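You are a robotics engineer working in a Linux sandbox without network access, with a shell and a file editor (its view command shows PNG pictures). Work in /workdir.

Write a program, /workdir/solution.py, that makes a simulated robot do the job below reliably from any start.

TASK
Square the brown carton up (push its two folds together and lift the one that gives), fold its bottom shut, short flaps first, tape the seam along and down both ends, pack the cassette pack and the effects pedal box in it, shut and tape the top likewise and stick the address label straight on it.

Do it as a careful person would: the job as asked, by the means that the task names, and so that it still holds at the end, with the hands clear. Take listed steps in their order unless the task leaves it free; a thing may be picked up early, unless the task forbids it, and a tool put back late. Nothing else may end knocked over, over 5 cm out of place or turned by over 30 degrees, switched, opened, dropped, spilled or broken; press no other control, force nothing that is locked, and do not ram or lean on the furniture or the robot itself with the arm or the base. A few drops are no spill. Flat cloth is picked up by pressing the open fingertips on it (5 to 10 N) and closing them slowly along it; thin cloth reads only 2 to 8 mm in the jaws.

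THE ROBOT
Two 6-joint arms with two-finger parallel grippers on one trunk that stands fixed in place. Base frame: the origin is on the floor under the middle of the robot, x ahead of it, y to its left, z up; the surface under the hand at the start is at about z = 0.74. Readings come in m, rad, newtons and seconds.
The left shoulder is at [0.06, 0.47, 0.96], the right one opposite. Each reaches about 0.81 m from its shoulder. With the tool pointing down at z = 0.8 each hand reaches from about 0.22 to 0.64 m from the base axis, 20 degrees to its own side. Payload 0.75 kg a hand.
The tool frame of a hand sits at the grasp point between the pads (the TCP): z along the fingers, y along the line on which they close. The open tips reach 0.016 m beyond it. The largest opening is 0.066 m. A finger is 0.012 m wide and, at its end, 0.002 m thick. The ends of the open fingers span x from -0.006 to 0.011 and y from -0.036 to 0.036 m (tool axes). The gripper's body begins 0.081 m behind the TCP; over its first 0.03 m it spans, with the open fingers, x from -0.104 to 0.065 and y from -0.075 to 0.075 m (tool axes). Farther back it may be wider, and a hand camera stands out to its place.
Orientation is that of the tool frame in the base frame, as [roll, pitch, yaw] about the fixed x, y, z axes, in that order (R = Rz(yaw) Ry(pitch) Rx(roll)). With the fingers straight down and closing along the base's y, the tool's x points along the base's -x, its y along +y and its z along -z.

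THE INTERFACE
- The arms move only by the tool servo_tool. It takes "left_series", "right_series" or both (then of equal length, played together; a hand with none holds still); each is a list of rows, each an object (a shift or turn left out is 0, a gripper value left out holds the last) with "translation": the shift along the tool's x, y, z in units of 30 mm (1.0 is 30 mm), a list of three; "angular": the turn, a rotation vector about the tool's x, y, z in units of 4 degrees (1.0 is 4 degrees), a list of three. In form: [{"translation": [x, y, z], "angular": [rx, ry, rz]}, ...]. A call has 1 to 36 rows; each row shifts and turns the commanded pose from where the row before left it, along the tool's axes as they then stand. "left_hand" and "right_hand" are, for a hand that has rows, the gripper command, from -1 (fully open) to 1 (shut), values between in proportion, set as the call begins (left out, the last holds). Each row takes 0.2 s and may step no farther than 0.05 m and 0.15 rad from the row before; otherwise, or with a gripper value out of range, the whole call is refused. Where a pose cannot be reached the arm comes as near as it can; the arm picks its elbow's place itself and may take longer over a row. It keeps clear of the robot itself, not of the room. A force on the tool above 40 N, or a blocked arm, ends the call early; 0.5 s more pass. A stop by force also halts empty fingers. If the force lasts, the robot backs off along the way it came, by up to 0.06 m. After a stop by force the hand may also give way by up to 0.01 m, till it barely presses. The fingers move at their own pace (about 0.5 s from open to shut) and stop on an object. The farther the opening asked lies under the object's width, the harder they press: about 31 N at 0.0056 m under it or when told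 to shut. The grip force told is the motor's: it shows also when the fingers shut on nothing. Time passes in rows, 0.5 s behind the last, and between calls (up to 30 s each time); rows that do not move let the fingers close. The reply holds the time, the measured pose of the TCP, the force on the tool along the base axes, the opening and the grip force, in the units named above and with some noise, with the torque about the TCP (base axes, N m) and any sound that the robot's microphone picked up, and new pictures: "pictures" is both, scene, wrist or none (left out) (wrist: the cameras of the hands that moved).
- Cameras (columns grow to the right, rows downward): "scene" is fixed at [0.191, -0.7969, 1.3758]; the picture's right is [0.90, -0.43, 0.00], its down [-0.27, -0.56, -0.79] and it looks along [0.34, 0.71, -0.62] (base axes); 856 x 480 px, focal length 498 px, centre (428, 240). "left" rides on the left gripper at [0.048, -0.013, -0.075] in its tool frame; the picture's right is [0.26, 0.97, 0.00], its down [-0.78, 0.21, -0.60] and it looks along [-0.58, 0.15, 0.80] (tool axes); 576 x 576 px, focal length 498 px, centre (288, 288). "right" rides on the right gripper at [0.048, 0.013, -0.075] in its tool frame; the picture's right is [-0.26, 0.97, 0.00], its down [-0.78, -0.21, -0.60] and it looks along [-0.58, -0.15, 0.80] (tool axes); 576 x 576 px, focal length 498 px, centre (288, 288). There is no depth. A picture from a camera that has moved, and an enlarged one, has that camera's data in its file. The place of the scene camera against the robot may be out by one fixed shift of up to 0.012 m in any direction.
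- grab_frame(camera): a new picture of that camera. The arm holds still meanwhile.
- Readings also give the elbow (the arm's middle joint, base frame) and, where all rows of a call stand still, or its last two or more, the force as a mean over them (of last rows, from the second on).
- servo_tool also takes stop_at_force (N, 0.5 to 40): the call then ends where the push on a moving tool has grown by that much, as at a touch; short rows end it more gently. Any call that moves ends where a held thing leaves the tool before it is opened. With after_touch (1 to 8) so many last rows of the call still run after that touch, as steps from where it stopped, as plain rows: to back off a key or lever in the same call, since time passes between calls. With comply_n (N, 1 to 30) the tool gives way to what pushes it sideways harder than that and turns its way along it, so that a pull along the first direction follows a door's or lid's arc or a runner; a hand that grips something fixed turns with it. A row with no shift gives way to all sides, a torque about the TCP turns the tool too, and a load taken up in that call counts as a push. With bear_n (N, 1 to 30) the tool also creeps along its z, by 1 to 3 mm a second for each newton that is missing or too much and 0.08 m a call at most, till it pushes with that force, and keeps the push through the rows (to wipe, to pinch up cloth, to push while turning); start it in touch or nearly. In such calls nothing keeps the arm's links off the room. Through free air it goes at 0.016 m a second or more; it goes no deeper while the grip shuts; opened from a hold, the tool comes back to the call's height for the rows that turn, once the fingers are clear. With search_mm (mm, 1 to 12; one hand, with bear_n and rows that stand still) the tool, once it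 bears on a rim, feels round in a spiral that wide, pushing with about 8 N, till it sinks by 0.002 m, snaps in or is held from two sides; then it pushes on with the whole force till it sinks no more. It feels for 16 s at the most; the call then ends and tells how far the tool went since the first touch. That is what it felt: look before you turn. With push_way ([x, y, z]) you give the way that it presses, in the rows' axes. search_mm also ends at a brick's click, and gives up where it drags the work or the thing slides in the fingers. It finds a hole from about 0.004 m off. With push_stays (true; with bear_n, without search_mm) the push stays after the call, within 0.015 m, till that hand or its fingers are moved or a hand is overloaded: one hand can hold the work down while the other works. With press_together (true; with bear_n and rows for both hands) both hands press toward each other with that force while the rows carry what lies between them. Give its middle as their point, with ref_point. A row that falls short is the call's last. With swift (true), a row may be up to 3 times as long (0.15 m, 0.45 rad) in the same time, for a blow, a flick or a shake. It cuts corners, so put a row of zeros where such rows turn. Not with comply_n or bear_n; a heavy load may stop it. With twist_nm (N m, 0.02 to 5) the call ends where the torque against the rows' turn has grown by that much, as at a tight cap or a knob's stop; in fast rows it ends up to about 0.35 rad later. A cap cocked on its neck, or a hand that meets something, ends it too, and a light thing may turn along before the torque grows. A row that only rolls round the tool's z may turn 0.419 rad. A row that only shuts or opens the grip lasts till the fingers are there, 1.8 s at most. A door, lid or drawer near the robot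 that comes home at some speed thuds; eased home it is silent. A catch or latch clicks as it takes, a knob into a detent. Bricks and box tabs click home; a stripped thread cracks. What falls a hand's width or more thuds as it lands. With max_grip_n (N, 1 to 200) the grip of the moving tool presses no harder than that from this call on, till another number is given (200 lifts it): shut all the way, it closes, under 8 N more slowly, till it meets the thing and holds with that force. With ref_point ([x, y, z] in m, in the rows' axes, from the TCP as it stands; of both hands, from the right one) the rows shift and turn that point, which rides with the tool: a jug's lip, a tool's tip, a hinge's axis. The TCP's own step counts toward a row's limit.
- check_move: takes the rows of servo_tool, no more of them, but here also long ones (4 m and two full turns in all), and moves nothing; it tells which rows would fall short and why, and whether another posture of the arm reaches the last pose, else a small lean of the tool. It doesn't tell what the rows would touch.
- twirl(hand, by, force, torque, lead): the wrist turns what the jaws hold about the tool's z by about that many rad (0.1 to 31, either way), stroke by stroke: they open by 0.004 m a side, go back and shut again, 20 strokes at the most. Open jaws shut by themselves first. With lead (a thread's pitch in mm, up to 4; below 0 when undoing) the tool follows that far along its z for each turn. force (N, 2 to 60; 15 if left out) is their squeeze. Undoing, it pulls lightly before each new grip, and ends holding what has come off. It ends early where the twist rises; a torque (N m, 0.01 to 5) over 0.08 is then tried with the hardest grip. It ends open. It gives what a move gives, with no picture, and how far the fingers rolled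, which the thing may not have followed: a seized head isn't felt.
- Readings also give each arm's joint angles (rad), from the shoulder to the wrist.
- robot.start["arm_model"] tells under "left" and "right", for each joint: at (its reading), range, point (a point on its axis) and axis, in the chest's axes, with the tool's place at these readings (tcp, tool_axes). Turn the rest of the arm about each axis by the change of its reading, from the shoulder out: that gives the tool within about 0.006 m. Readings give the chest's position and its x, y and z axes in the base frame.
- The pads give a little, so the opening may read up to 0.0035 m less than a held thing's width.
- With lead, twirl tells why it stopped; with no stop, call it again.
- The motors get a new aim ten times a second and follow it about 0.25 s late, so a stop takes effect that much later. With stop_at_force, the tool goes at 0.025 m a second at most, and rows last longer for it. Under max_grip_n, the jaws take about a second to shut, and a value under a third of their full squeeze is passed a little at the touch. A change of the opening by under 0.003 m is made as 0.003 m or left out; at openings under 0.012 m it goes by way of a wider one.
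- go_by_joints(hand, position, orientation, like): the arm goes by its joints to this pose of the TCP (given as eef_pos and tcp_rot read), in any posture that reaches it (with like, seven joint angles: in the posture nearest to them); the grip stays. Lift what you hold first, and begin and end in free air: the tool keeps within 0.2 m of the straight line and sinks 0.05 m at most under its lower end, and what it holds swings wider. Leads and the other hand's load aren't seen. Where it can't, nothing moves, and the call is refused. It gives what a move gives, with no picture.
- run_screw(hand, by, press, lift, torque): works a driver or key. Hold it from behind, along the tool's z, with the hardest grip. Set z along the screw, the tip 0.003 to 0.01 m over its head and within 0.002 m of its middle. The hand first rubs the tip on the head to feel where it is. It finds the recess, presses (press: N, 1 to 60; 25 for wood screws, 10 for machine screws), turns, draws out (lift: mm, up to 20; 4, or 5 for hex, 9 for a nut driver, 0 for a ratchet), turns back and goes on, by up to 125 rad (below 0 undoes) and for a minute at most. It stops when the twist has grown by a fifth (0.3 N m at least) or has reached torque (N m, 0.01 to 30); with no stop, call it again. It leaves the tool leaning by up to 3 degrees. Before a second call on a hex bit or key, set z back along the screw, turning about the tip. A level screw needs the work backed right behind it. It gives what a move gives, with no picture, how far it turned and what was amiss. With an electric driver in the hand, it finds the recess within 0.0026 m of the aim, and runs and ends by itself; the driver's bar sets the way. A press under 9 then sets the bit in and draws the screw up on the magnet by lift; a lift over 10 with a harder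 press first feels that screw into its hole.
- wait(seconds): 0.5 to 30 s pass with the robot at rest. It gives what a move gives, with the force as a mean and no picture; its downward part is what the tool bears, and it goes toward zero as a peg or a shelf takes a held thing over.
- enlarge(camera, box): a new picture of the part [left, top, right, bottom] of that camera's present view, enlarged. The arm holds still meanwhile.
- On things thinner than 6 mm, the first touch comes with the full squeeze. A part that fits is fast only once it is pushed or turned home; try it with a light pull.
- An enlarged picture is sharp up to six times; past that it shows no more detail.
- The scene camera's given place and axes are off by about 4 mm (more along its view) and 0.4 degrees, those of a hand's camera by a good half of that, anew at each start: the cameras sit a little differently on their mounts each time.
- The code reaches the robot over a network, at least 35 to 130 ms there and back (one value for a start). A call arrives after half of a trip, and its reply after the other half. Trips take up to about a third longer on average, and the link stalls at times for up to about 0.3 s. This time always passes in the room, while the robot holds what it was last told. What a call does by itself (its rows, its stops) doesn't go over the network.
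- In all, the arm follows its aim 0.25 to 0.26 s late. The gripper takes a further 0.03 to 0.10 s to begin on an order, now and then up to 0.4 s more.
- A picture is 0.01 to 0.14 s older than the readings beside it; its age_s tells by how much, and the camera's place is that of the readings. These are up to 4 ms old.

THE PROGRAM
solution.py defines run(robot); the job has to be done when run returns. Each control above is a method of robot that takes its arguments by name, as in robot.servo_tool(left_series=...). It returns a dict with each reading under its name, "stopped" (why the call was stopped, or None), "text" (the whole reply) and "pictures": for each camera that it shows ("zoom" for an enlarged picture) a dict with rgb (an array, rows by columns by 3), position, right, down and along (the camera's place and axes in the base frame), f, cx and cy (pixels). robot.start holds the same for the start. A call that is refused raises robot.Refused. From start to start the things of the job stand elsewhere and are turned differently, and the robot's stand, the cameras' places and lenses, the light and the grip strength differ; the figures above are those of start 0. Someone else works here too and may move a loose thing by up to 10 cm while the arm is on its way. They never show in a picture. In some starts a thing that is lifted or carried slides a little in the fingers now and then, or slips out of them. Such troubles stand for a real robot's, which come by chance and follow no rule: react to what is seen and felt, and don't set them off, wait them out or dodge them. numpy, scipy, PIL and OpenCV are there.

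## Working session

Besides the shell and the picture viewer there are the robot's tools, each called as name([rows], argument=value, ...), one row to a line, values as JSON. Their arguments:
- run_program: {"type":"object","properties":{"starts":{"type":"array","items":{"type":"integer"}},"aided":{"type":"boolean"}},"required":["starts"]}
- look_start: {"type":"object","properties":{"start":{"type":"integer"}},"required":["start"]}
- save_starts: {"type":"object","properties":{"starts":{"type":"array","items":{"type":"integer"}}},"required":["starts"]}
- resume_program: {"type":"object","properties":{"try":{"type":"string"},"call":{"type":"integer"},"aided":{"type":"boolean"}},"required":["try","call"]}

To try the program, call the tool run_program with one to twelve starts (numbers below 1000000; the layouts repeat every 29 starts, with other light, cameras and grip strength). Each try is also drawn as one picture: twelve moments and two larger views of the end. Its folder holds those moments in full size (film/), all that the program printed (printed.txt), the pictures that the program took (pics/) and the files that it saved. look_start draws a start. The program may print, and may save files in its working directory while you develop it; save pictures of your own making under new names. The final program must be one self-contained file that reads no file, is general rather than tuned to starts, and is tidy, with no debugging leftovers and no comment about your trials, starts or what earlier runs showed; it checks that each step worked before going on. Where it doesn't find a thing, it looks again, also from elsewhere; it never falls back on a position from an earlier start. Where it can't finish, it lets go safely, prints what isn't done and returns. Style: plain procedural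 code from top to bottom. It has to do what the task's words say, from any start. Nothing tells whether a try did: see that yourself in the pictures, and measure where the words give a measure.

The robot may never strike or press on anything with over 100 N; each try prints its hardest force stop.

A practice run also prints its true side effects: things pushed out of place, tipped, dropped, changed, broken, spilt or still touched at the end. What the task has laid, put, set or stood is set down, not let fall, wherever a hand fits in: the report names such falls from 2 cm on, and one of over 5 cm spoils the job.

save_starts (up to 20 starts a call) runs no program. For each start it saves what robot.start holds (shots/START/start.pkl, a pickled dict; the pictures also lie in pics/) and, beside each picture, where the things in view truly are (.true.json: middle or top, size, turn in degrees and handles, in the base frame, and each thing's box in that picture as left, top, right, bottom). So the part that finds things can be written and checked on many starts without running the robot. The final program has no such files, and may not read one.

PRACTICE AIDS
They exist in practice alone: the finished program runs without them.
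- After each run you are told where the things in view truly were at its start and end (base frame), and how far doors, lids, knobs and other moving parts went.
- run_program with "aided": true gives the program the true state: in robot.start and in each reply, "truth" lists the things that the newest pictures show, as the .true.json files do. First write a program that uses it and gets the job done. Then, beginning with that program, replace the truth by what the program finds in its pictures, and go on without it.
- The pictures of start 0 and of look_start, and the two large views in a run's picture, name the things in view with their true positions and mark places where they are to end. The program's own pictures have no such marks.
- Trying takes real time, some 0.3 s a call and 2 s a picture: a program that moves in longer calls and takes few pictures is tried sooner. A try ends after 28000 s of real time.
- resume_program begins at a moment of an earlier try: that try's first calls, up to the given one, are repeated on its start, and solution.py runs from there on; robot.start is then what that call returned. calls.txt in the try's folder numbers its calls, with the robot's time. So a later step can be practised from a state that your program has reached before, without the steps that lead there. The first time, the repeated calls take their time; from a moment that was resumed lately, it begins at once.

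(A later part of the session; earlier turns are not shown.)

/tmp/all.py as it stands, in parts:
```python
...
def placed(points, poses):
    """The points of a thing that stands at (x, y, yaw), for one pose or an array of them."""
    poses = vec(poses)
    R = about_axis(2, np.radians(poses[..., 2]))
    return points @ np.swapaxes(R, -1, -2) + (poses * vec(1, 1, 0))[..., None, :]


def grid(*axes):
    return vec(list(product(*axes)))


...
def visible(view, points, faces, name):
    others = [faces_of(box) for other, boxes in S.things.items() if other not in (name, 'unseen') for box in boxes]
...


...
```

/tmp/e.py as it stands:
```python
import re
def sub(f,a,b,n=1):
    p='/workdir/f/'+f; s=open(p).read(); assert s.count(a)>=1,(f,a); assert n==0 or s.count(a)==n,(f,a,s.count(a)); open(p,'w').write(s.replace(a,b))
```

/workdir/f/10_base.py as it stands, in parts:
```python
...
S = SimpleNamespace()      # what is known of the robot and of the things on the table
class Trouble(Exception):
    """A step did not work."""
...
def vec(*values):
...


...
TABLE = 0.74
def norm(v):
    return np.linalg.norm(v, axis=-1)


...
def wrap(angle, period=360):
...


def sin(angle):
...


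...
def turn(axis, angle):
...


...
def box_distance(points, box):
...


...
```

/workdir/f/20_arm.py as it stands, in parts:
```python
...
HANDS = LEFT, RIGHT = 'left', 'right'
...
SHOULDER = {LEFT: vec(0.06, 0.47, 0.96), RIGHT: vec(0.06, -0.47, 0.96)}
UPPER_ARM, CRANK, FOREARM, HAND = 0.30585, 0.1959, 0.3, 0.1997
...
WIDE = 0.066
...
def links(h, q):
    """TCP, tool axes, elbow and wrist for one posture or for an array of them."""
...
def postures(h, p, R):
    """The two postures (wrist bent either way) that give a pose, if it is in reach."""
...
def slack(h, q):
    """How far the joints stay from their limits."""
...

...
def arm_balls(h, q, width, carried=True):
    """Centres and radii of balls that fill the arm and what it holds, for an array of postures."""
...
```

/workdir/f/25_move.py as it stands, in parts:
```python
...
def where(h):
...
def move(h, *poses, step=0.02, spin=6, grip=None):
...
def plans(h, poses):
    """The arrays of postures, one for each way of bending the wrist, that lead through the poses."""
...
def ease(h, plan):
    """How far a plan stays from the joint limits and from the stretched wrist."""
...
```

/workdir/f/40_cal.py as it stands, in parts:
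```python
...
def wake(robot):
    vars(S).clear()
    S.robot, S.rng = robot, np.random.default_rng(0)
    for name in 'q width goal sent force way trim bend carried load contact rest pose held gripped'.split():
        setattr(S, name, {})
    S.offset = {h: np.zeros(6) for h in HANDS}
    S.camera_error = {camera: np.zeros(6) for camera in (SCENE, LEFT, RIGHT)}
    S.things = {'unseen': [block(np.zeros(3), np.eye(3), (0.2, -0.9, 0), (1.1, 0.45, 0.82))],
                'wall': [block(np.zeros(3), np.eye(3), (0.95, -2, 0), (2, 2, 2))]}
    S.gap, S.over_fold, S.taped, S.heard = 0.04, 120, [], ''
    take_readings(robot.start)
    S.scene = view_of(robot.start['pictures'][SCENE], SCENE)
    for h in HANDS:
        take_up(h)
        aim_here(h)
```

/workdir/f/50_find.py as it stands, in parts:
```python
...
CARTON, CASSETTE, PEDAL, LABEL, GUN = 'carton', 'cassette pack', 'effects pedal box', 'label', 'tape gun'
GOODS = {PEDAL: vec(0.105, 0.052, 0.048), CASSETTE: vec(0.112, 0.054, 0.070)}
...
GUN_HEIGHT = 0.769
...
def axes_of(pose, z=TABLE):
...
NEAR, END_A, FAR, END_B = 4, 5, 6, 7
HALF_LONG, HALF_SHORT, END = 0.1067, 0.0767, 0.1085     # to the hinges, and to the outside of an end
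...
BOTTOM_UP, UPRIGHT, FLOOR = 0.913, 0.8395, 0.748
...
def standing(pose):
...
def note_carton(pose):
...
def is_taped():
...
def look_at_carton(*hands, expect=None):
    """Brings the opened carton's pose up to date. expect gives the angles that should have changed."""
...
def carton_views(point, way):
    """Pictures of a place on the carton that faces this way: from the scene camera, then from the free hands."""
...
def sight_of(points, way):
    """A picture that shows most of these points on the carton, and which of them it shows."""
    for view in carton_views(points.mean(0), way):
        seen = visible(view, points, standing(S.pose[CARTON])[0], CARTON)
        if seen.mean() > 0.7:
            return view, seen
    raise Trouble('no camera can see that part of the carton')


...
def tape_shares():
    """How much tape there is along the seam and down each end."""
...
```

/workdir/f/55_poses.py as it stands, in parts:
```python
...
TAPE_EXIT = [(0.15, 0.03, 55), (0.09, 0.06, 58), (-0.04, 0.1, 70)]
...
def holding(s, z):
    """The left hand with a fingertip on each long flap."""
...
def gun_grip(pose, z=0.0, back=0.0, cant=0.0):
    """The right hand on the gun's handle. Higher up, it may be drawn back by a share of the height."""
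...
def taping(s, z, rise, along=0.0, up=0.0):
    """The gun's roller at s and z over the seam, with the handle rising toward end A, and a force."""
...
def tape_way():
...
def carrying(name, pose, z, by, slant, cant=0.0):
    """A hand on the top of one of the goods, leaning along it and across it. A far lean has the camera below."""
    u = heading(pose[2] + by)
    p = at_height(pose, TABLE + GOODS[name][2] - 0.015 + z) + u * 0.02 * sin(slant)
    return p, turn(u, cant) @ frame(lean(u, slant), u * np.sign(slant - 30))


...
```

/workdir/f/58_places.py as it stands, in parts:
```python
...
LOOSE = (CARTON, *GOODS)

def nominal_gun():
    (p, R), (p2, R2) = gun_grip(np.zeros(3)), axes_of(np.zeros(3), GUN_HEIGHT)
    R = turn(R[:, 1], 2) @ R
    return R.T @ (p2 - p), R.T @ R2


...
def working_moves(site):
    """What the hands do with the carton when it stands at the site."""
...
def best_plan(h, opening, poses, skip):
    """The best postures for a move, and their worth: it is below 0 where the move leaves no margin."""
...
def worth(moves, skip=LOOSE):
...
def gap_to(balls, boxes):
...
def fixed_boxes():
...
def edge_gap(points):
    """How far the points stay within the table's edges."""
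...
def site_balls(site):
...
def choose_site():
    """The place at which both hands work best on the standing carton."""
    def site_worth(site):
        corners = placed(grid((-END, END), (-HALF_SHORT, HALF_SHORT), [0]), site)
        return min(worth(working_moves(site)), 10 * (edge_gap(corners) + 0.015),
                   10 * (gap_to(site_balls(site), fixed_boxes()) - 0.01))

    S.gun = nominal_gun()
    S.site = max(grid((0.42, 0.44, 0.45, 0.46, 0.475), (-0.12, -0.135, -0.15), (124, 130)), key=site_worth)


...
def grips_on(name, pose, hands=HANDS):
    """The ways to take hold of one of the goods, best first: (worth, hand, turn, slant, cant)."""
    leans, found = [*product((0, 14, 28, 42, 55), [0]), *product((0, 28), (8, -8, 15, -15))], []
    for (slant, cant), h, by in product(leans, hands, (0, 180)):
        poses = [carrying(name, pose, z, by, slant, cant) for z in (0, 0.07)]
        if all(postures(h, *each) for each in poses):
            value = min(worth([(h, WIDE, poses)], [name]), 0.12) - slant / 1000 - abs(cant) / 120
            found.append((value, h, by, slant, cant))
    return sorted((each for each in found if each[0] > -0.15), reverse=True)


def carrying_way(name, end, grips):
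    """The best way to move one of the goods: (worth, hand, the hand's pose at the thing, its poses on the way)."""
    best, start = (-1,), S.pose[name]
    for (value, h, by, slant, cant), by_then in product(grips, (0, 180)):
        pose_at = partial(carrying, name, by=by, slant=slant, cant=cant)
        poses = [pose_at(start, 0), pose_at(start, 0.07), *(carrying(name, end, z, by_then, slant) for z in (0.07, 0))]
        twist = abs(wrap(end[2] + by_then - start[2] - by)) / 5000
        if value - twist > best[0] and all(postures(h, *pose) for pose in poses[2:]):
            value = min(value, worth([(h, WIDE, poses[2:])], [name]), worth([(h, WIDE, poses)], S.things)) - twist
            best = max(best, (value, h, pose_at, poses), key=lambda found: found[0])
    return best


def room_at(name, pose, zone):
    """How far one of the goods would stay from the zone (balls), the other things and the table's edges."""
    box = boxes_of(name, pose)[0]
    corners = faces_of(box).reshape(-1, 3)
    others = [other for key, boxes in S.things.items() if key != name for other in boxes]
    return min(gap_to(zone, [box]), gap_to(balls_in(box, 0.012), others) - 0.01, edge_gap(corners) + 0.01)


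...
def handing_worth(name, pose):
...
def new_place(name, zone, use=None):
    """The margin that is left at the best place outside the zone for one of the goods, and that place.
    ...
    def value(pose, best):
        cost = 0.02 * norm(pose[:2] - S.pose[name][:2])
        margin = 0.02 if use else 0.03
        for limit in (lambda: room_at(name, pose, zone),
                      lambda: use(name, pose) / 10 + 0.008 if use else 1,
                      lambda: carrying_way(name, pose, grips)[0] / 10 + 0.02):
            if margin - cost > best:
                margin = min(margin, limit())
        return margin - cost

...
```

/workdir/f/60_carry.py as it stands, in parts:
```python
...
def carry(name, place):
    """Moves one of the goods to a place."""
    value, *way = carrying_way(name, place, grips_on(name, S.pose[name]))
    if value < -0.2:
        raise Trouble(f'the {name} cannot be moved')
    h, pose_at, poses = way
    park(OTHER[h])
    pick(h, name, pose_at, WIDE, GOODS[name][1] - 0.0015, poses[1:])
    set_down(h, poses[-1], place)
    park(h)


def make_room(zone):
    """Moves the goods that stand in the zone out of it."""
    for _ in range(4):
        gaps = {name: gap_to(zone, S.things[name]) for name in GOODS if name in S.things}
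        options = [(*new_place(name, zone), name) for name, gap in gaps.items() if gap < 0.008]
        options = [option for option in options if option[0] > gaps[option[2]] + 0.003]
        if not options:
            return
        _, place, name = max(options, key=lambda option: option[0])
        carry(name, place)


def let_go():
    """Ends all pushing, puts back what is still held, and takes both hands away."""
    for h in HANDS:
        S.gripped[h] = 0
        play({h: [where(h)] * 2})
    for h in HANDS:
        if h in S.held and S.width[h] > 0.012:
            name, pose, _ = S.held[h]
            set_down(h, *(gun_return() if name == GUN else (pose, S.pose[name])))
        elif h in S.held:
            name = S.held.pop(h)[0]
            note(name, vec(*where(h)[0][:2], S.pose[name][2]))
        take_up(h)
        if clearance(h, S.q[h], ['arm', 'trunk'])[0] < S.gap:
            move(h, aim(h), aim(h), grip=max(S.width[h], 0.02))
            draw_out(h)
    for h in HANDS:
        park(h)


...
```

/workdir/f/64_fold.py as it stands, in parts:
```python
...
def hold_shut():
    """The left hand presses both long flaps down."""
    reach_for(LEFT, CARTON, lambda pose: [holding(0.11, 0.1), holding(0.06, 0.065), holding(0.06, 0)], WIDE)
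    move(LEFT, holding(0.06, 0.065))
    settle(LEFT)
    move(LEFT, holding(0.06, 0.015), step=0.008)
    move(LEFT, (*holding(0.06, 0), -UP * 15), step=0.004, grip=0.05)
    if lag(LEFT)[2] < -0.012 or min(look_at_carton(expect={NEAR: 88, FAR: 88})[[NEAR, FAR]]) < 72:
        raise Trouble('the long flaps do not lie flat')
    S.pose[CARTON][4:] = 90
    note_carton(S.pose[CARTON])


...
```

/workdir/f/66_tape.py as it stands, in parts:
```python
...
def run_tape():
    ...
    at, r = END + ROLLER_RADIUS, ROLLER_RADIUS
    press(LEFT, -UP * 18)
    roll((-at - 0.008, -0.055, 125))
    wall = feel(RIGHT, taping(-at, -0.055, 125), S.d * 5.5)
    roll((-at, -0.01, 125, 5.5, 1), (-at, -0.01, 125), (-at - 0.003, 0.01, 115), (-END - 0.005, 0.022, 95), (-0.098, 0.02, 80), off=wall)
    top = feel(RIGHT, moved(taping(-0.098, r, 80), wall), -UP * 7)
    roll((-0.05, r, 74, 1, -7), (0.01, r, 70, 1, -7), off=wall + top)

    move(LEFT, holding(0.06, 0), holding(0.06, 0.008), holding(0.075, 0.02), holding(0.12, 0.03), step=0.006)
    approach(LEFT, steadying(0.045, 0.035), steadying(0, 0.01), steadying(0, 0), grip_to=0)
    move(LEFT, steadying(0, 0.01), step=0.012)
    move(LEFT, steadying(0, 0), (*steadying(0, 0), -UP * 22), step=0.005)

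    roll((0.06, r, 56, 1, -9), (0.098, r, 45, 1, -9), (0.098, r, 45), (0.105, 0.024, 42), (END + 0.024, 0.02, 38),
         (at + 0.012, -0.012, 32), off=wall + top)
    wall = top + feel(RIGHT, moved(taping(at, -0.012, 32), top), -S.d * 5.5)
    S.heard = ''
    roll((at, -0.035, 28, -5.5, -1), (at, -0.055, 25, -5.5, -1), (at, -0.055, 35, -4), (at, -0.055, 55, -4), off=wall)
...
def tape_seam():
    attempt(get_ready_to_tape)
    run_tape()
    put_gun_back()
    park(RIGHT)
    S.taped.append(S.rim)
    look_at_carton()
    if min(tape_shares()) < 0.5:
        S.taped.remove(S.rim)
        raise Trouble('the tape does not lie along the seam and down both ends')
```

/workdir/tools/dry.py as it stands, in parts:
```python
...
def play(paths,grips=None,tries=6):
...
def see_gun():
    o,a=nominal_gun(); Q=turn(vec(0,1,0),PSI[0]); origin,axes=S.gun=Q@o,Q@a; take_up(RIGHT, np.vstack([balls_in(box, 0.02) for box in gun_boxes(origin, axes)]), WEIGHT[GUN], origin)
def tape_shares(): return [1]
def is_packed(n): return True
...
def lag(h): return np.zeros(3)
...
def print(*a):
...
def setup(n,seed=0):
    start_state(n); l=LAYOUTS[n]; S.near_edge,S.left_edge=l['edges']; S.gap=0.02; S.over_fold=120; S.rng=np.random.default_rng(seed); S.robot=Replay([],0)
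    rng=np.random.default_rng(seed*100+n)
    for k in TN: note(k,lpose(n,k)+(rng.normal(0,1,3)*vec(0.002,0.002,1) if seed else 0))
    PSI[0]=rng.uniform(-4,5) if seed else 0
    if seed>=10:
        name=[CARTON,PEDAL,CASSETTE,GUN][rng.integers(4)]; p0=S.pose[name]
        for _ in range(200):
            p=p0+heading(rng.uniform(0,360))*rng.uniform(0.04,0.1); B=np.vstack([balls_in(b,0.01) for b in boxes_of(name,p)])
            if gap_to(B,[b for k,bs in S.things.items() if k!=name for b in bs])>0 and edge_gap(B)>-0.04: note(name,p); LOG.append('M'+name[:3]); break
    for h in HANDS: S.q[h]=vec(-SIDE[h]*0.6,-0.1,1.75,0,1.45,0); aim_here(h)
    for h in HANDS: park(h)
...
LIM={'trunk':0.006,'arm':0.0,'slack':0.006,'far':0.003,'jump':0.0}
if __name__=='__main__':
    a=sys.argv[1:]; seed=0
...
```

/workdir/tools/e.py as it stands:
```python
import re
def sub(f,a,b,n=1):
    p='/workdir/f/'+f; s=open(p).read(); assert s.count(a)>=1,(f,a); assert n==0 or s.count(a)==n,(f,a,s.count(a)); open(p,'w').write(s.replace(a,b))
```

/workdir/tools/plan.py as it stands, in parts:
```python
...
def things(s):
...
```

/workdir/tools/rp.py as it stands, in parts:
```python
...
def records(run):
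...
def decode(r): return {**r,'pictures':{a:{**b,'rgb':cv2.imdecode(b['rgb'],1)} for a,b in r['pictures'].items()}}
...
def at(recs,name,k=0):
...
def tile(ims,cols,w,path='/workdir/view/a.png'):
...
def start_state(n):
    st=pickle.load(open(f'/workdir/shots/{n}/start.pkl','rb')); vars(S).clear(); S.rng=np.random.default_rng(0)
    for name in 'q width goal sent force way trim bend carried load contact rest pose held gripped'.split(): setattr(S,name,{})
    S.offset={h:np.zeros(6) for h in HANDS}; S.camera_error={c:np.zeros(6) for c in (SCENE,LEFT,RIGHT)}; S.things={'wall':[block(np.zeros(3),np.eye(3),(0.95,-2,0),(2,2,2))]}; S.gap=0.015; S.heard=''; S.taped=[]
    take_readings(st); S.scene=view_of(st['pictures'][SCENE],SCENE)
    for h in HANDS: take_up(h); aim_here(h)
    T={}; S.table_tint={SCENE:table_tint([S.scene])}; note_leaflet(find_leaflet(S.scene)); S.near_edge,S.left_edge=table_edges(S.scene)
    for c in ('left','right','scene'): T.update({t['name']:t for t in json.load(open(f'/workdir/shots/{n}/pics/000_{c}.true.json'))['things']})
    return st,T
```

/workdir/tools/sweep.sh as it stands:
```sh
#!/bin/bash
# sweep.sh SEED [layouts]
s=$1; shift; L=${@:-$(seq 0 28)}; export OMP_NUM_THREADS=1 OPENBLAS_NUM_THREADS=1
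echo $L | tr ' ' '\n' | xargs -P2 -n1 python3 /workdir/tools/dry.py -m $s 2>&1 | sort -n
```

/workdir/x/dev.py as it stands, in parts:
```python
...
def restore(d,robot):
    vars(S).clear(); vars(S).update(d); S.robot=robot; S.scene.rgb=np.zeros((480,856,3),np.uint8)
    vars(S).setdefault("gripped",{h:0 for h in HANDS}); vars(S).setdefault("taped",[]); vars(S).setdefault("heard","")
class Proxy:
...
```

```bash
cd /workdir; cat > /tmp/t1.py <<'E'
exec(open('/workdir/tools/rp.py').read())
R_=records('107_start42'); at(R_,'take_gun'); vars(S).setdefault('gripped',{})
o,a=nominal_gun()
keys=((-0.17,0.09,80),(-0.17, 0.05, 80), (-0.15, -0.02, 110), (-0.12, -0.055, 125), (-0.12, -0.01, 125),(-0.098, 0.02, 80), (0.01, .0115, 70), (0.098, .0115, 45), (.132, 0.012, 38),(.12, -0.055, 25), (.12, -0.055, 55), (0.148, -0.065, 55), *TAPE_EXIT)
for site in [(0.448,-0.148,124),(0.44,-0.135,124),(0.45,-0.15,130),(0.42,-0.135,124)]:
  for rim in (BOTTOM_UP,UPRIGHT):
    S.rim=rim; note_carton(vec(*site,0,90,90,90,90))
    for d in (-4,0,8,16):
        Q=turn(vec(0,1,0),-d); S.gun=Q@o,Q@a
        psi=np.degrees(np.arctan2(S.gun[1][2,0],abs(S.gun[1][0,0])))
        out=[]
        for k in keys:
            p,R,_=taping(*k); far=norm(p-R[:,2]*HAND-SHOULDER[RIGHT]); qs=postures(RIGHT,p,R)
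            out.append(f'{far*1000:.0f}/'+(f'{max(slack(RIGHT,q) for q in qs):.2f}' if qs else '-'))
        print(site,rim,round(psi),len(plans(RIGHT,tape_way())),' '.join(out))
E
python3 /tmp/t1.py
```

```text
(0.448, -0.148, 124) 0.913 38 1 509/1.05 481/1.21 473/0.99 464/0.83 479/0.89 452/1.25 460/1.17 531/0.75 564/0.55 560/0.35 503/0.79 518/0.71 557/0.71 533/0.89 507/1.06
(0.448, -0.148, 124) 0.913 42 1 522/0.97 494/1.14 486/0.96 476/0.81 492/0.86 466/1.23 474/1.14 545/0.71 578/0.49 574/0.29 516/0.75 531/0.68 570/0.59 547/0.79 521/0.98
(0.448, -0.148, 124) 0.913 50 0 548/0.78 521/0.97 513/0.90 503/0.76 519/0.79 493/1.14 502/1.07 573/0.57 605/-0.02 601/0.10 543/0.68 557/0.59 597/0.24 575/0.55 548/0.78
(0.448, -0.148, 124) 0.913 58 0 575/0.55 547/0.79 539/0.82 530/0.68 546/0.70 520/0.98 530/0.92 599/0.19 632/- 627/- 569/0.58 583/0.45 624/- 602/0.14 576/0.54
(0.448, -0.148, 124) 0.8395 38 1 460/1.21 436/1.20 445/0.91 448/0.72 456/0.79 409/1.14 422/1.12 507/0.70 545/0.50 557/0.23 483/0.70 500/0.62 527/0.72 496/0.92 458/1.23
(0.448, -0.148, 124) 0.8395 42 1 473/1.18 449/1.17 457/0.89 460/0.70 469/0.77 422/1.19 435/1.10 520/0.66 558/0.46 570/0.18 495/0.68 512/0.60 540/0.68 510/0.88 471/1.19
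(0.448, -0.148, 124) 0.8395 50 1 499/1.11 475/1.12 482/0.85 485/0.66 495/0.73 449/1.14 462/1.05 547/0.58 585/0.34 596/0.03 520/0.62 537/0.54 566/0.59 537/0.81 499/1.11
(0.448, -0.148, 124) 0.8395 58 0 526/0.94 502/1.05 508/0.79 510/0.61 521/0.66 477/1.08 490/0.98 573/0.47 611/- 622/- 546/0.55 562/0.46 592/0.33 564/0.65 527/0.93
(0.44, -0.135, 124) 0.913 38 1 506/1.07 479/1.22 466/1.01 455/0.86 471/0.91 452/1.26 466/1.15 542/0.71 576/0.49 573/0.29 513/0.75 529/0.67 567/0.62 542/0.83 510/1.04
(0.44, -0.135, 124) 0.913 42 1 519/0.98 492/1.15 479/0.99 468/0.84 484/0.89 465/1.23 479/1.12 555/0.66 590/0.37 586/0.22 526/0.71 542/0.63 580/0.49 556/0.72 524/0.96
(0.44, -0.135, 124) 0.913 50 0 546/0.80 519/0.99 506/0.93 495/0.78 511/0.82 493/1.14 507/1.05 583/0.46 617/- 613/- 553/0.63 568/0.54 607/- 583/0.45 552/0.76
(0.44, -0.135, 124) 0.913 58 0 573/0.57 546/0.80 533/0.85 522/0.71 538/0.74 521/0.98 535/0.88 609/- 643/- 640/- 579/0.50 593/0.31 633/- 610/- 579/0.50
(0.44, -0.135, 124) 0.8395 38 1 457/1.22 434/1.21 437/0.93 439/0.74 448/0.82 409/1.14 427/1.10 518/0.66 556/0.45 569/0.18 493/0.67 511/0.59 537/0.68 505/0.88 461/1.21
(0.44, -0.135, 124) 0.8395 42 1 470/1.20 447/1.18 449/0.92 451/0.73 460/0.80 422/1.20 440/1.08 531/0.62 570/0.40 582/0.12 506/0.64 523/0.56 550/0.64 519/0.85 475/1.18
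(0.44, -0.135, 124) 0.8395 50 0 497/1.12 473/1.13 475/0.88 476/0.69 486/0.75 449/1.14 468/1.03 558/0.53 596/0.24 608/- 531/0.58 548/0.50 576/0.53 546/0.76 503/1.09
(0.44, -0.135, 124) 0.8395 58 0 524/0.95 500/1.06 501/0.82 502/0.64 513/0.69 477/1.08 495/0.96 584/0.41 623/- 634/- 556/0.50 573/0.40 602/0.12 573/0.57 531/0.91
(0.45, -0.15, 130) 0.913 38 1 524/0.95 498/1.12 505/0.87 500/0.71 514/0.76 461/1.22 450/1.22 499/0.83 528/0.71 520/0.50 472/0.87 485/0.82 526/0.82 509/0.95 503/1.09
(0.45, -0.15, 130) 0.913 42 1 537/0.87 510/1.04 518/0.84 513/0.69 527/0.72 474/1.19 463/1.19 513/0.83 542/0.67 534/0.46 485/0.87 498/0.80 539/0.82 523/0.95 516/1.00
(0.45, -0.15, 130) 0.913 50 1 562/0.66 536/0.87 544/0.76 539/0.62 554/0.64 501/1.10 491/1.12 541/0.75 569/0.56 561/0.37 512/0.80 525/0.73 567/0.62 551/0.76 544/0.82
(0.45, -0.15, 130) 0.913 58 1 588/0.39 561/0.67 569/0.60 565/0.52 580/0.49 528/0.93 519/0.99 568/0.61 597/0.25 588/0.23 539/0.72 551/0.65 594/0.30 578/0.51 571/0.59
(0.45, -0.15, 130) 0.8395 38 1 477/1.14 455/1.13 479/0.80 486/0.61 493/0.68 419/1.18 410/1.14 473/0.81 507/0.64 517/0.37 450/0.80 465/0.73 494/0.82 470/0.95 453/1.25
(0.45, -0.15, 130) 0.8395 42 1 489/1.11 467/1.11 490/0.78 497/0.59 506/0.65 432/1.16 423/1.15 487/0.78 520/0.61 530/0.34 463/0.78 477/0.71 507/0.81 484/0.95 467/1.22
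(0.45, -0.15, 130) 0.8395 50 1 515/1.01 491/1.05 515/0.73 522/0.54 531/0.59 458/1.11 450/1.09 514/0.71 547/0.53 556/0.26 489/0.73 503/0.66 534/0.74 511/0.92 494/1.14
(0.45, -0.15, 130) 0.8395 58 1 540/0.84 517/0.98 540/0.66 547/0.47 557/0.51 485/1.05 478/1.03 541/0.63 574/0.42 582/0.14 515/0.67 529/0.60 561/0.64 539/0.82 522/0.97
(0.42, -0.135, 124) 0.913 38 1 493/1.14 465/1.28 449/1.08 436/0.92 452/0.98 439/1.28 457/1.17 539/0.72 574/0.50 572/0.29 510/0.76 526/0.68 564/0.65 537/0.86 501/1.10
(0.42, -0.135, 124) 0.913 42 1 506/1.06 478/1.22 462/1.05 449/0.90 466/0.95 453/1.28 471/1.16 552/0.67 588/0.39 585/0.22 523/0.73 539/0.64 578/0.52 551/0.76 515/1.01
(0.42, -0.135, 124) 0.913 50 0 533/0.89 505/1.07 489/0.99 476/0.85 493/0.89 480/1.21 498/1.09 580/0.49 615/- 612/- 549/0.65 564/0.56 604/0.05 578/0.51 543/0.82
(0.42, -0.135, 124) 0.913 58 0 560/0.69 532/0.90 516/0.92 503/0.78 520/0.81 508/1.05 526/0.89 606/- 641/- 638/- 575/0.54 590/0.36 630/- 605/0.01 570/0.59
(0.42, -0.135, 124) 0.8395 38 1 443/1.28 418/1.18 418/0.99 419/0.79 428/0.88 395/1.08 418/1.14 514/0.67 555/0.46 568/0.18 490/0.68 508/0.60 534/0.69 501/0.88 451/1.25
(0.42, -0.135, 124) 0.8395 42 1 456/1.26 431/1.24 431/0.98 431/0.78 441/0.86 408/1.13 431/1.12 528/0.63 568/0.41 581/0.12 502/0.66 520/0.57 547/0.65 514/0.87 465/1.22
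(0.42, -0.135, 124) 0.8395 50 0 483/1.19 458/1.19 456/0.94 456/0.75 467/0.82 435/1.20 458/1.06 554/0.55 594/0.26 607/- 527/0.60 544/0.51 573/0.55 541/0.79 493/1.12
(0.42, -0.135, 124) 0.8395 58 0 510/1.04 485/1.12 483/0.88 482/0.70 494/0.76 463/1.13 486/1.00 580/0.43 620/- 633/- 552/0.52 569/0.42 599/0.20 568/0.62 521/0.92
```

```bash
cd /workdir; cat > /tmp/t2.py <<'E'
import sys
src=open('/workdir/tools/dry.py').read().split("if __name__")[0]; exec(src)
import builtins
names=['flipL','flipR']+['near','far','astN','astB','crease','poke','hold','steady','tape']*2+['loadP','loadC','lay','dab']
for n in map(int,sys.argv[1:]):
    setup(n); o,a=nominal_gun(); Q=turn(vec(0,1,0),-13); S.gun=Q@o,Q@a; res=[]
    for yaw in (124,127,130,134):
        best=(-9,)
        for x,y in product((0.42,0.44,0.45,0.46,0.475),(-0.12,-0.135,-0.15,-0.165)):
            site=vec(x,y,yaw); corners = placed(grid((-END, END), (-HALF_SHORT, HALF_SHORT), [0]), site)
            w=[10 * (edge_gap(corners) + 0.015),10 * (gap_to(site_balls(site), fixed_boxes()) - 0.01)]
            if min(w)<best[0]: continue
            w+=[best_plan(*m,LOOSE)[1] for m in working_moves(site)]
            best=max(best,(min(w),x,y,(['edge','gap']+names)[int(np.argmin(w))]))
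        res.append(f'{yaw}: {best[0]:.2f} {best[1]} {best[2]} {best[3]}')
    builtins.print(n,round(S.near_edge,2),' | '.join(res),flush=True)
E
export OMP_NUM_THREADS=1 OPENBLAS_NUM_THREADS=1; time (seq 0 28 | xargs -P2 -n4 python3 /tmp/t2.py | sort -n)
```

```text
0 0.26 124: -0.04 0.42 -0.165 tape | 127: 0.02 0.44 -0.165 crease | 130: 0.04 0.45 -0.15 crease | 134: -0.02 0.46 -0.15 astB
1 0.26 124: -0.04 0.42 -0.165 tape | 127: 0.02 0.44 -0.165 crease | 130: 0.04 0.45 -0.15 crease | 134: -0.02 0.46 -0.15 astB
2 0.32 124: -0.05 0.42 -0.165 edge | 127: 0.02 0.44 -0.165 crease | 130: 0.04 0.45 -0.15 crease | 134: -0.02 0.46 -0.15 astB
3 0.31 124: -0.04 0.42 -0.165 tape | 127: 0.02 0.44 -0.165 crease | 130: 0.04 0.45 -0.15 crease | 134: -0.06 0.46 -0.15 flipR
4 0.26 124: -0.05 0.42 -0.165 flipR | 127: 0.02 0.44 -0.165 crease | 130: 0.04 0.45 -0.15 crease | 134: -0.02 0.46 -0.15 astB
5 0.31 124: -0.13 0.42 -0.165 flipR | 127: -0.08 0.42 -0.15 flipR | 130: 0.01 0.46 -0.15 astB | 134: -0.02 0.46 -0.15 astB
6 0.25 124: -0.04 0.42 -0.165 tape | 127: 0.02 0.44 -0.165 crease | 130: 0.04 0.45 -0.15 crease | 134: -0.02 0.46 -0.15 astB
7 0.31 124: -0.04 0.42 -0.165 tape | 127: 0.02 0.44 -0.165 crease | 130: 0.04 0.45 -0.15 crease | 134: -0.02 0.46 -0.15 astB
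8 0.26 124: -0.04 0.42 -0.165 tape | 127: 0.02 0.44 -0.165 crease | 130: 0.04 0.45 -0.15 crease | 134: -0.02 0.46 -0.15 astB
9 0.32 124: -0.09 0.42 -0.165 edge | 127: 0.02 0.44 -0.165 crease | 130: 0.04 0.45 -0.15 crease | 134: -0.02 0.46 -0.15 astB
10 0.26 124: -0.04 0.42 -0.165 tape | 127: 0.02 0.44 -0.165 crease | 130: 0.04 0.45 -0.15 crease | 134: -0.02 0.46 -0.15 astB
11 0.31 124: -0.04 0.42 -0.165 tape | 127: 0.02 0.44 -0.165 crease | 130: 0.04 0.45 -0.15 crease | 134: -0.02 0.46 -0.15 astB
12 0.26 124: -0.04 0.42 -0.165 tape | 127: 0.02 0.44 -0.165 crease | 130: 0.04 0.45 -0.15 crease | 134: -0.02 0.46 -0.15 astB
13 0.18 124: -0.04 0.42 -0.165 tape | 127: 0.02 0.44 -0.165 crease | 130: 0.04 0.45 -0.15 crease | 134: -0.02 0.46 -0.15 astB
14 0.31 124: -0.04 0.42 -0.165 tape | 127: 0.02 0.44 -0.165 crease | 130: 0.04 0.45 -0.15 crease | 134: -0.02 0.46 -0.15 astB
15 0.32 124: -0.05 0.42 -0.165 edge | 127: 0.02 0.44 -0.165 crease | 130: 0.04 0.45 -0.15 crease | 134: -0.02 0.46 -0.15 astB
16 0.31 124: -0.04 0.42 -0.165 tape | 127: -0.03 0.44 -0.165 gap | 130: -0.01 0.44 -0.165 flipL | 134: -0.10 0.45 -0.15 gap
17 0.27 124: -0.04 0.42 -0.165 tape | 127: 0.02 0.44 -0.165 crease | 130: 0.04 0.45 -0.15 crease | 134: -0.02 0.46 -0.15 astB
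18 0.28 124: -0.04 0.42 -0.165 tape | 127: 0.02 0.44 -0.165 crease | 130: 0.04 0.45 -0.15 crease | 134: -0.02 0.46 -0.15 astB
19 0.31 124: -0.04 0.42 -0.165 tape | 127: 0.02 0.44 -0.165 crease | 130: 0.04 0.45 -0.15 crease | 134: -0.02 0.46 -0.15 astB
20 0.24 124: -0.04 0.42 -0.165 tape | 127: 0.02 0.44 -0.165 crease | 130: 0.04 0.45 -0.15 crease | 134: -0.02 0.46 -0.15 astB
21 0.22 124: -0.04 0.42 -0.165 tape | 127: 0.02 0.44 -0.165 crease | 130: 0.04 0.45 -0.15 crease | 134: -0.02 0.46 -0.15 astB
22 0.27 124: -0.04 0.42 -0.165 tape | 127: 0.02 0.44 -0.165 crease | 130: 0.04 0.45 -0.15 crease | 134: -0.02 0.46 -0.15 astB
23 0.2 124: -0.04 0.42 -0.165 tape | 127: 0.02 0.44 -0.165 crease | 130: 0.04 0.45 -0.15 crease | 134: -0.02 0.46 -0.15 astB
24 0.21 124: -0.04 0.42 -0.165 tape | 127: 0.02 0.44 -0.165 crease | 130: 0.04 0.45 -0.15 crease | 134: -0.02 0.46 -0.15 astB
25 0.32 124: -0.13 0.42 -0.165 edge | 127: 0.02 0.44 -0.165 crease | 130: 0.04 0.45 -0.15 crease | 134: -0.02 0.46 -0.15 astB
26 0.31 124: -0.04 0.42 -0.165 tape | 127: 0.02 0.44 -0.165 crease | 130: 0.04 0.45 -0.15 crease | 134: -0.02 0.46 -0.15 astB
27 0.27 124: -0.04 0.42 -0.165 tape | 127: 0.02 0.44 -0.165 crease | 130: 0.04 0.45 -0.15 crease | 134: -0.02 0.46 -0.15 astB
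28 0.22 124: -0.04 0.42 -0.165 tape | 127: 0.02 0.44 -0.165 crease | 130: 0.04 0.45 -0.15 crease | 134: -0.02 0.46 -0.15 astB
real	2m29.297s
user	4m30.206s
sys	0m1.700s
```

```bash
cd /workdir; mkdir -p bak/04; cp f/*.py bak/04/; cat > /tmp/e1.py <<'E'
exec(open('/workdir/tools/e.py').read())
sub('58_places.py','''def nominal_gun():
    (p, R), (p2, R2) = gun_grip(np.zeros(3)), axes_of(np.zeros(3), GUN_HEIGHT)
    R = turn(R[:, 1], 2) @ R
''','''def drooping_gun():
    """How the gun sits in the hand when its heavy head has sunk between the fingers."""
    (p, R), (p2, R2) = gun_grip(np.zeros(3)), axes_of(np.zeros(3), GUN_HEIGHT)
    R = turn(R[:, 1], 15) @ R
''')
sub('58_places.py','''    S.gun = nominal_gun()
    S.site = max(grid((0.42, 0.44, 0.45, 0.46, 0.475), (-0.12, -0.135, -0.15), (124, 130)), key=site_worth)''','''    S.gun = drooping_gun()
    S.site = max(grid((0.43, 0.44, 0.45, 0.46), (-0.135, -0.15, -0.165), [130]), key=site_worth)''')
sub('64_fold.py','''    if lag(LEFT)[2] < -0.012 or min(look_at_carton(expect={NEAR: 88, FAR: 88})[[NEAR, FAR]]) < 72:
        raise Trouble('the long flaps do not lie flat')
    S.pose[CARTON][4:] = 90
    note_carton(S.pose[CARTON])
''','''    S.way_out[LEFT] = [holding(0.06, 0), holding(0.06, 0.065), holding(0.11, 0.1)]
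    pose = look_at_carton(expect=None if is_taped() else {NEAR: 88, FAR: 88})
    if lag(LEFT)[2] < -0.012 or min(pose[[NEAR, FAR]]) < 72:
        raise Trouble('the long flaps do not lie flat')
    note_carton(vec(*pose[:4], 90, 90, 90, 90))
''')
sub('66_tape.py','''    move(LEFT, holding(0.06, 0), holding(0.06, 0.008), holding(0.075, 0.02), holding(0.12, 0.03), step=0.006)
''','''    del S.way_out[LEFT]
    move(LEFT, holding(0.06, 0), holding(0.06, 0.008), holding(0.075, 0.02), holding(0.12, 0.03), step=0.006)
''')
sub('66_tape.py','''    S.taped.append(S.rim)
    look_at_carton()
    if min(tape_shares()) < 0.5:
        S.taped.remove(S.rim)
        raise''','''    S.taped.add(S.rim)
    look_at_carton()
    seam, *ends = tape_shares()
    if seam < 0.5:
        S.taped.remove(S.rim)
    if min(seam, *ends) < 0.5:
        raise''')
sub('40_cal.py',"0.04, 120, [], ''","0.04, 120, set(), ''")
sub('40_cal.py',"pose held gripped'","pose held gripped way_out'")
sub('60_carry.py','''        play({h: [where(h)] * 2})
    for h in HANDS:
''','''        play({h: [where(h)] * 2})
        if h in S.way_out:
            move(h, *S.way_out.pop(h), step=0.008)
    if len(S.pose.get(CARTON, ())) > 4 and not is_taped():
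        note_carton(np.minimum(S.pose[CARTON], vec(*[np.inf] * 4, 45, 180, 45, 180)))
    for h in HANDS:
''')
sub('50_find.py','''    """A picture that shows most of these points on the carton, and which of them it shows."""
    for view in carton_views(points.mean(0), way):
        seen = visible(view, points, standing(S.pose[CARTON])[0], CARTON)
        if seen.mean() > 0.7:
            return view, seen
    raise Trouble('no camera can see that part of the carton')
''','''    """The picture that shows the most of these points on the carton, and which of them it shows."""
    best = None, np.zeros(len(points), bool)
    for view in carton_views(points.mean(0), way):
        best = max(best, (view, visible(view, points, standing(S.pose[CARTON])[0], CARTON)), key=lambda sight: sight[1].sum())
        if best[1].mean() > 0.7:
            break
    return best
''')
E
python3 /tmp/e1.py; sed -i "s/pose held gripped'/pose held gripped way_out'/; s/S.taped=\[\]/S.taped=set()/" tools/rp.py; sed -i 's/vars(S).setdefault("taped",\[\]);/S.taped=set(vars(S).get("taped",[])); vars(S).setdefault("way_out",{});/' x/dev.py
sed -i 's/o,a=nominal_gun(); Q=turn(vec(0,1,0),PSI\[0\])/o,a=drooping_gun(); Q=turn(vec(0,1,0),13+PSI[0])/; s/PSI\[0\]=rng.uniform(-4,5)/PSI[0]=rng.uniform(-15,4)/; s/def tape_shares(): return \[1\]/def tape_shares(): return [1,1,1]/' tools/dry.py
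cat > /tmp/t3.py <<'E'
exec(open('/workdir/tools/rp.py').read())
R_=records('107_start45'); at(R_,'tape_shares'); vars(S).setdefault('way_out',{})
ims=[]
for x in R_:
    if x[0]=='reply' and 368<x[1]<=379 and x[3]['pictures']:
        for k,p in decode(x[3])['pictures'].items(): print(x[1],k,vec(p['position'])); ims.append(p['rgb'])
tile(ims,3,480)
o,a=drooping_gun(); print(np.degrees(np.arctan2(a[2,0],abs(a[0,0]))))
E
python3 /tmp/t3.py
```

```text
369 zoom [ 0.258 -0.022  1.726]
373 left [0.26  0.108 1.073]
379 right [ 0.152 -0.014  1.074]
55.00000000000001
```

View /workdir/view/a.png

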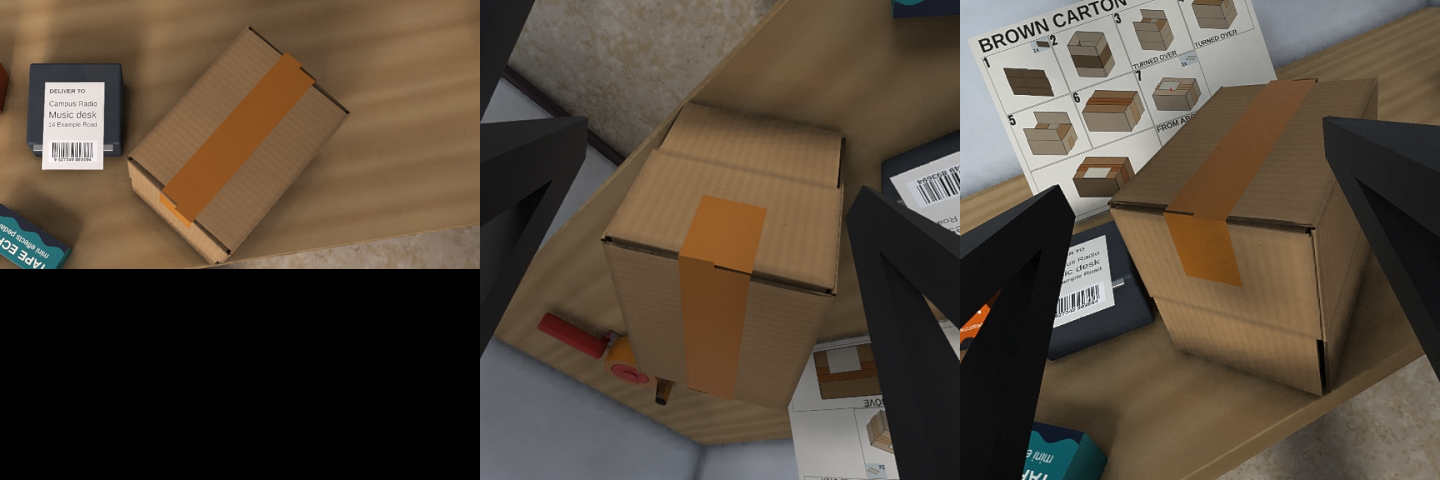

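```bash
cd /workdir; cat > /tmp/e2.py <<'E'
exec(open('/workdir/tools/e.py').read())
sub('50_find.py','''    best = None, np.zeros(len(points), bool)
    for view in carton_views(points.mean(0), way):
        best = max(best, (view, visible(view, points, standing(S.pose[CARTON])[0], CARTON)), key=lambda sight: sight[1].sum())
        if best[1].mean() > 0.7:
            break
    return best
''','''    best = None, np.zeros(len(points), bool)
    for view in carton_views(points.mean(0), way):
        seen = visible(view, points + way * 0.006, standing(S.pose[CARTON])[0], CARTON)
        if seen.mean() > 0.7:
            return view, seen
        if seen.sum() > best[1].sum():
            best = view, seen
    if best[1].mean() < 0.4:
        raise Trouble('no camera can see that part of the carton')
    return best
''')
E
python3 /tmp/e2.py; cat > /tmp/t3.py <<'E'
exec(open('/workdir/tools/rp.py').read())
R_=records('107_start45'); at(R_,'tape_shares'); vars(S).setdefault('way_out',{}); S.taped=set(S.taped)
try: print(tape_shares())
except Done as e: print('done',e)
E
python3 /tmp/t3.py; cut -c1-170 runs/107_start30/log.txt | head -40; python3 tools/mont.py view/a.png 2 700 runs/107_start30/pics/000_scene.png $(ls runs/107_start30/film/*.png | tail -1)
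```

```text
done 376 servo_tool
[0] > calibrate
[132]   off [ 0.3 -0.   0.5  0.  -1.  -3.7] [-0.   0.3 -0.1  0.8 -1.5  0.4]
[134] > survey
[135]  > locate tape gun
[135]  > locate carton
[135]  > locate label
[135]  > locate effects pedal box
[135]  > locate cassette pack
[135] > choose_site
[135]       site [  0.45  -0.15 124.  ] edges 0.264 0.308 car [4.8 2.4 0.2] cas [ 3.   0.9 -0.1] eff [3.2 3.  1.2] lab [ 2.6  2.9 -1.3] tap [4.8 3.2 0.4]
[135] > open_carton
[135]  > square_up
[135]   > lay_out
[135]       place eff None 3 [  0.444   0.138 -55.064]
[135]       place cas None 25 [  0.35    0.183 -37.365]
[135]    > carry cassette pack
[140]       see cassette [  0.423  -0.005 -38.95 ] err [4.1 1.8 0.1] q0.45
[155]       see cassette [  0.352   0.184 -37.863] err [4.1 3.5 0.1] q0.27
[157]       place eff None 2 [  0.434   0.225 -57.681]
[157]    > carry effects pedal box
[163]       see effects  [  0.599  -0.04  -56.543] err [0.6 4.2 1.5] q0.30
[175]   !! servo_tool stopped in row 2 (left hand): the force on the tool passed its limit a
[175]      TROUBLE a hand met something ['set_down:1883', 'move:411', 'play:2555', 'play:395', 'was_stopped:361']
[175]  > let_go
[188]       see effects  [  0.608  -0.049 -56.451] err [ 4.1  3.8 -0.5] q0.25
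[191]  > check_table
[193]       see carton [  0.42   -0.23  -15.858] err [4.7 2.3 0.1] q0.32
[193]  > square_up
[193]   > lay_out
[193]    TROUBLE the effects pedal box is out of reach ['lay_out:1986', 'make_room:1908', 'new_place:2604', 'new_place:1786']
[193]  > let_go
[195]  > check_table
[197]       see carton [  0.419  -0.23  -15.815] err [4.1 2.2 0.2] q0.33
[197]  > square_up
[197]   > lay_out
[197]    TROUBLE the effects pedal box is out of reach ['lay_out:1986', 'make_room:1908', 'new_place:2604', 'new_place:1786']
[197]  > let_go
[199]  > check_table
[201]       see carton [  0.419  -0.23  -15.759] err [4.2 2.2 0.2] q0.33
[201]  > square_up
```

View /workdir/view/a.png

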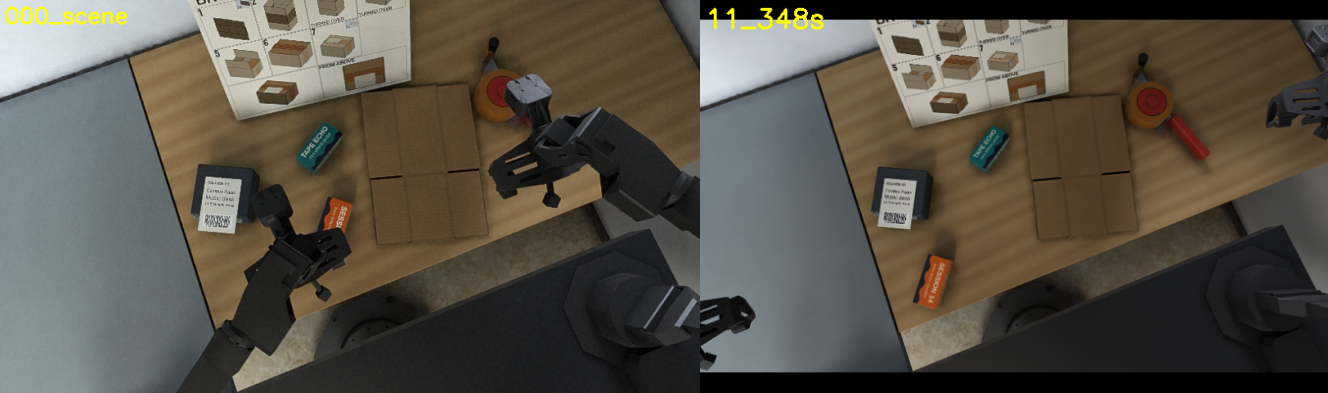

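```bash
cd /workdir; cat > /tmp/t4.py <<'E'
exec(open('/workdir/tools/rp.py').read())
R_=records('107_start30')
for k in (0,1):
    at(R_,'lay_out',k); vars(S).setdefault('way_out',{}); pose=S.pose[PEDAL]; print(pose)
    for slant,cant in product((28,35,42,48,55,62),(0,10,-10)):
      for h,by in product(HANDS,(0,180)):
        poses=[carrying(PEDAL,pose,z,by,slant,cant) for z in (0,0.07)]
        for plan in plans(h,poses):
            c,r=arm_balls(h,plan,WIDE)
            g={n[:3]:round(1000*min((box_distance(c,b)-r).min() for b in bs)) for n,bs in S.things.items() if n!=PEDAL}
            if ease(h,plan)>0.05: print(slant,cant,h,by,f'ease {ease(h,plan):.2f} q4 {plan[0,4]:.2f} far {norm(links(h,plan)[3]-SHOULDER[h]).max():.3f} table {(c[...,2]-r).min()-TABLE:.3f}',{a:b for a,b in g.items() if b<20})
E
python3 /tmp/t4.py
```

```text
[  0.601  -0.041 -56.823]
55 -10 left 180 ease 0.06 q4 0.18 far 0.570 table 0.014 {'lab': 19, 'cas': 4}
55 -10 left 180 ease 0.06 q4 -0.18 far 0.570 table 0.014 {'lab': 19, 'cas': 4}
62 -10 left 180 ease 0.06 q4 0.19 far 0.561 table 0.004 {'lab': 10, 'cas': 4}
62 -10 left 180 ease 0.06 q4 -0.19 far 0.561 table 0.004 {'lab': 10, 'cas': 4}
[  0.608  -0.049 -56.451]
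```

```bash
cd /workdir; cat > /tmp/e3.py <<'E'
exec(open('/workdir/tools/e.py').read())
sub('55_poses.py',"+ u * 0.02 * sin(slant)\n","+ u * 0.045 * sin(slant) ** 2\n")
sub('58_places.py',"*product((0, 28), (8, -8, 15, -15))], []","*product((0, 28, 52), (8, -8, 15, -15))], []")
sub('58_places.py','''    best, start = (-1,), S.pose[name]
    for (value, h, by, slant, cant), by_then in product(grips, (0, 180)):
        pose_at = partial(carrying, name, by=by, slant=slant, cant=cant)
        poses = [pose_at(start, 0), pose_at(start, 0.07), *(carrying(name, end, z, by_then, slant) for z in (0.07, 0))]
        twist = abs(wrap(end[2] + by_then - start[2] - by)) / 5000
        if value - twist > best[0] and all(postures(h, *pose) for pose in poses[2:]):
            value = min(value, worth([(h, WIDE, poses[2:])], [name]), worth([(h, WIDE, poses)], S.things)) - twist
            best = max(best, (value, h, pose_at, poses), key=lambda found: found[0])
    return best
''','''    best, start = (-1,), S.pose[name]
    for (value, h, by, slant, cant), by_then in product(grips, (0, 180)):
        pose_at = partial(carrying, name, by=by, slant=slant, cant=cant)
        poses = [pose_at(start, 0), pose_at(start, 0.07), *(carrying(name, end, z, by_then, slant) for z in (0.07, 0))]
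        cost = abs(wrap(end[2] + by_then - start[2] - by)) / 5000 + (grips[0][0] - value) / 2 + max(-value, 0) / 2
        if 0.12 - cost > best[0] and all(postures(h, *pose) for pose in poses[2:]):
            value = min(0.12, worth([(h, WIDE, poses[2:])], [name]), worth([(h, WIDE, poses)], S.things) + 0.06)
            if value > -0.04 and value - cost > best[0]:
                best = value - cost, h, pose_at, poses
    return best
''')
sub('58_places.py',"carrying_way(name, pose, grips)[0] / 10 + 0.02)","carrying_way(name, pose, grips)[0] / 8 + 0.018)")
sub('58_places.py',"return min(gap_to(zone, [box]), gap_to","return min(gap_to(zone, [box]) if len(zone) else 1, gap_to")
sub('60_carry.py','''    """Moves the goods that stand in the zone out of it."""
    for _ in range(4):
        gaps = {name: gap_to(zone, S.things[name]) for name in GOODS if name in S.things}
        options = [(*new_place(name, zone), name) for name, gap in gaps.items() if gap < 0.008]
        options = [option for option in options if option[0] > gaps[option[2]] + 0.003]
        if not options:
            return
''','''    """Moves the goods that stand in the zone out of it. If there is no good place, they are gripped anew on the way."""
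    for _ in range(6):
        gaps = {name: gap_to(zone, S.things[name]) for name in GOODS if name in S.things}
        names = [name for name, gap in gaps.items() if gap < 0.008]
        options = [(*new_place(name, zone), name) for name in names]
        options = [option for option in options if option[0] > gaps[option[2]] + 0.003]
        if all(margin < 0.006 for margin, _, _ in options):
            relays = [(*new_place(name, (), handing_worth), name) for name in names if handing_worth(name, S.pose[name]) < -0.02]
            options = [relay for relay in relays if relay[0] > 0.004] or options
        if not options:
            return
''')
sub('60_carry.py',"    if value < -0.2:\n","    if not way:\n")
sub('60_carry.py',"    value, *way = carrying_way","    _, *way = carrying_way")
E
python3 /tmp/e3.py; time tools/sweep.sh 0
```

```text
0 [  0.45  -0.15 130.  ] 28s effl casr effl casl | arm=-6@run_tape:l | 
1 [  0.45  -0.15 130.  ] 44s casl effl effl casl | arm=-6@run_tape:l slack=3@take_label:l | 
2 [  0.45  -0.15 130.  ] 25s effl effl casl | arm=-6@run_tape:l | 
3 [  0.45  -0.15 130.  ] 27s effl effl casl | lea=0@get_ready_to_tape:r arm=-6@run_tape:l | 
4 [  0.45  -0.15 130.  ] 28s casl effl casl | arm=-6@run_tape:l | 
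5 [  0.46  -0.15 130.  ] 13s effl |  | a place is out of reach of the right hand.['pinch_wall:2120', 'reach_for:1843', 'approach:527']; Stopped, since a place is out of reach of the right hand. Not done: shutting and taping th['pinch_wall:2120', 'reach_for:1843', 'approach:527']
6 [  0.45  -0.15 130.  ] 31s effl effl casl | arm=-6@run_tape:l | 
7 [  0.45  -0.15 130.  ] 28s effl casl | arm=-6@run_tape:l | 
8 [  0.45  -0.15 130.  ] 27s effl effl casl | arm=-6@run_tape:l | 
9 [  0.45  -0.15 130.  ] 30s casl effl casl | arm=-6@run_tape:l | 
10 [  0.45  -0.15 130.  ] 31s effl casr effl casr | arm=-6@run_tape:l | 
11 [  0.45  -0.15 130.  ] 24s effl effl casl | arm=-6@run_tape:l | 
12 [  0.45  -0.15 130.  ] 25s effl casl | arm=-6@run_tape:l | 
13 [  0.45  -0.15 130.  ] 25s casr effl | arm=-6@run_tape:l | 
14 [  0.45  -0.15 130.  ] 20s casl effl casl | arm=-6@run_tape:l | 
15 [  0.45  -0.15 130.  ] 13s effl casl | arm=-6@run_tape:l | 
16 [  0.44   -0.165 130.   ] 18s effl casl | trunk=6@turn_over:l arm=-6@run_tape:l | 
17 [  0.45  -0.15 130.  ] 30s effl casr effl | trunk=5@take_label:l arm=-6@run_tape:l | 
18 [  0.45  -0.15 130.  ] 25s casl effl casl | arm=-6@run_tape:l | 
19 [  0.45  -0.15 130.  ] 25s effl effl casl | arm=-6@run_tape:l | 
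20 [  0.45  -0.15 130.  ] 25s casl effl casl | arm=-6@run_tape:l | 
21 [  0.45  -0.15 130.  ] 33s effl effl casl | arm=-6@run_tape:l | 
22 [  0.45  -0.15 130.  ] 24s effl casl | arm=-6@run_tape:l | 
23 [  0.45  -0.15 130.  ] 28s effl casl | arm=-6@run_tape:l | 
24 [  0.45  -0.15 130.  ] 39s effl casr effl | arm=-6@run_tape:l | 
25 [  0.45  -0.15 130.  ] 39s effl casr effl | arm=-6@run_tape:l | 
26 [  0.45  -0.15 130.  ] 25s casl effl casl | arm=-6@run_tape:l | 
27 [  0.45  -0.15 130.  ] 22s effl casl effl casl | arm=-6@run_tape:l | 
28 [  0.45  -0.15 130.  ] 24s casr effl | arm=-6@run_tape:l | 
real	6m42.374s
user	13m3.743s
sys	0m4.267s
```

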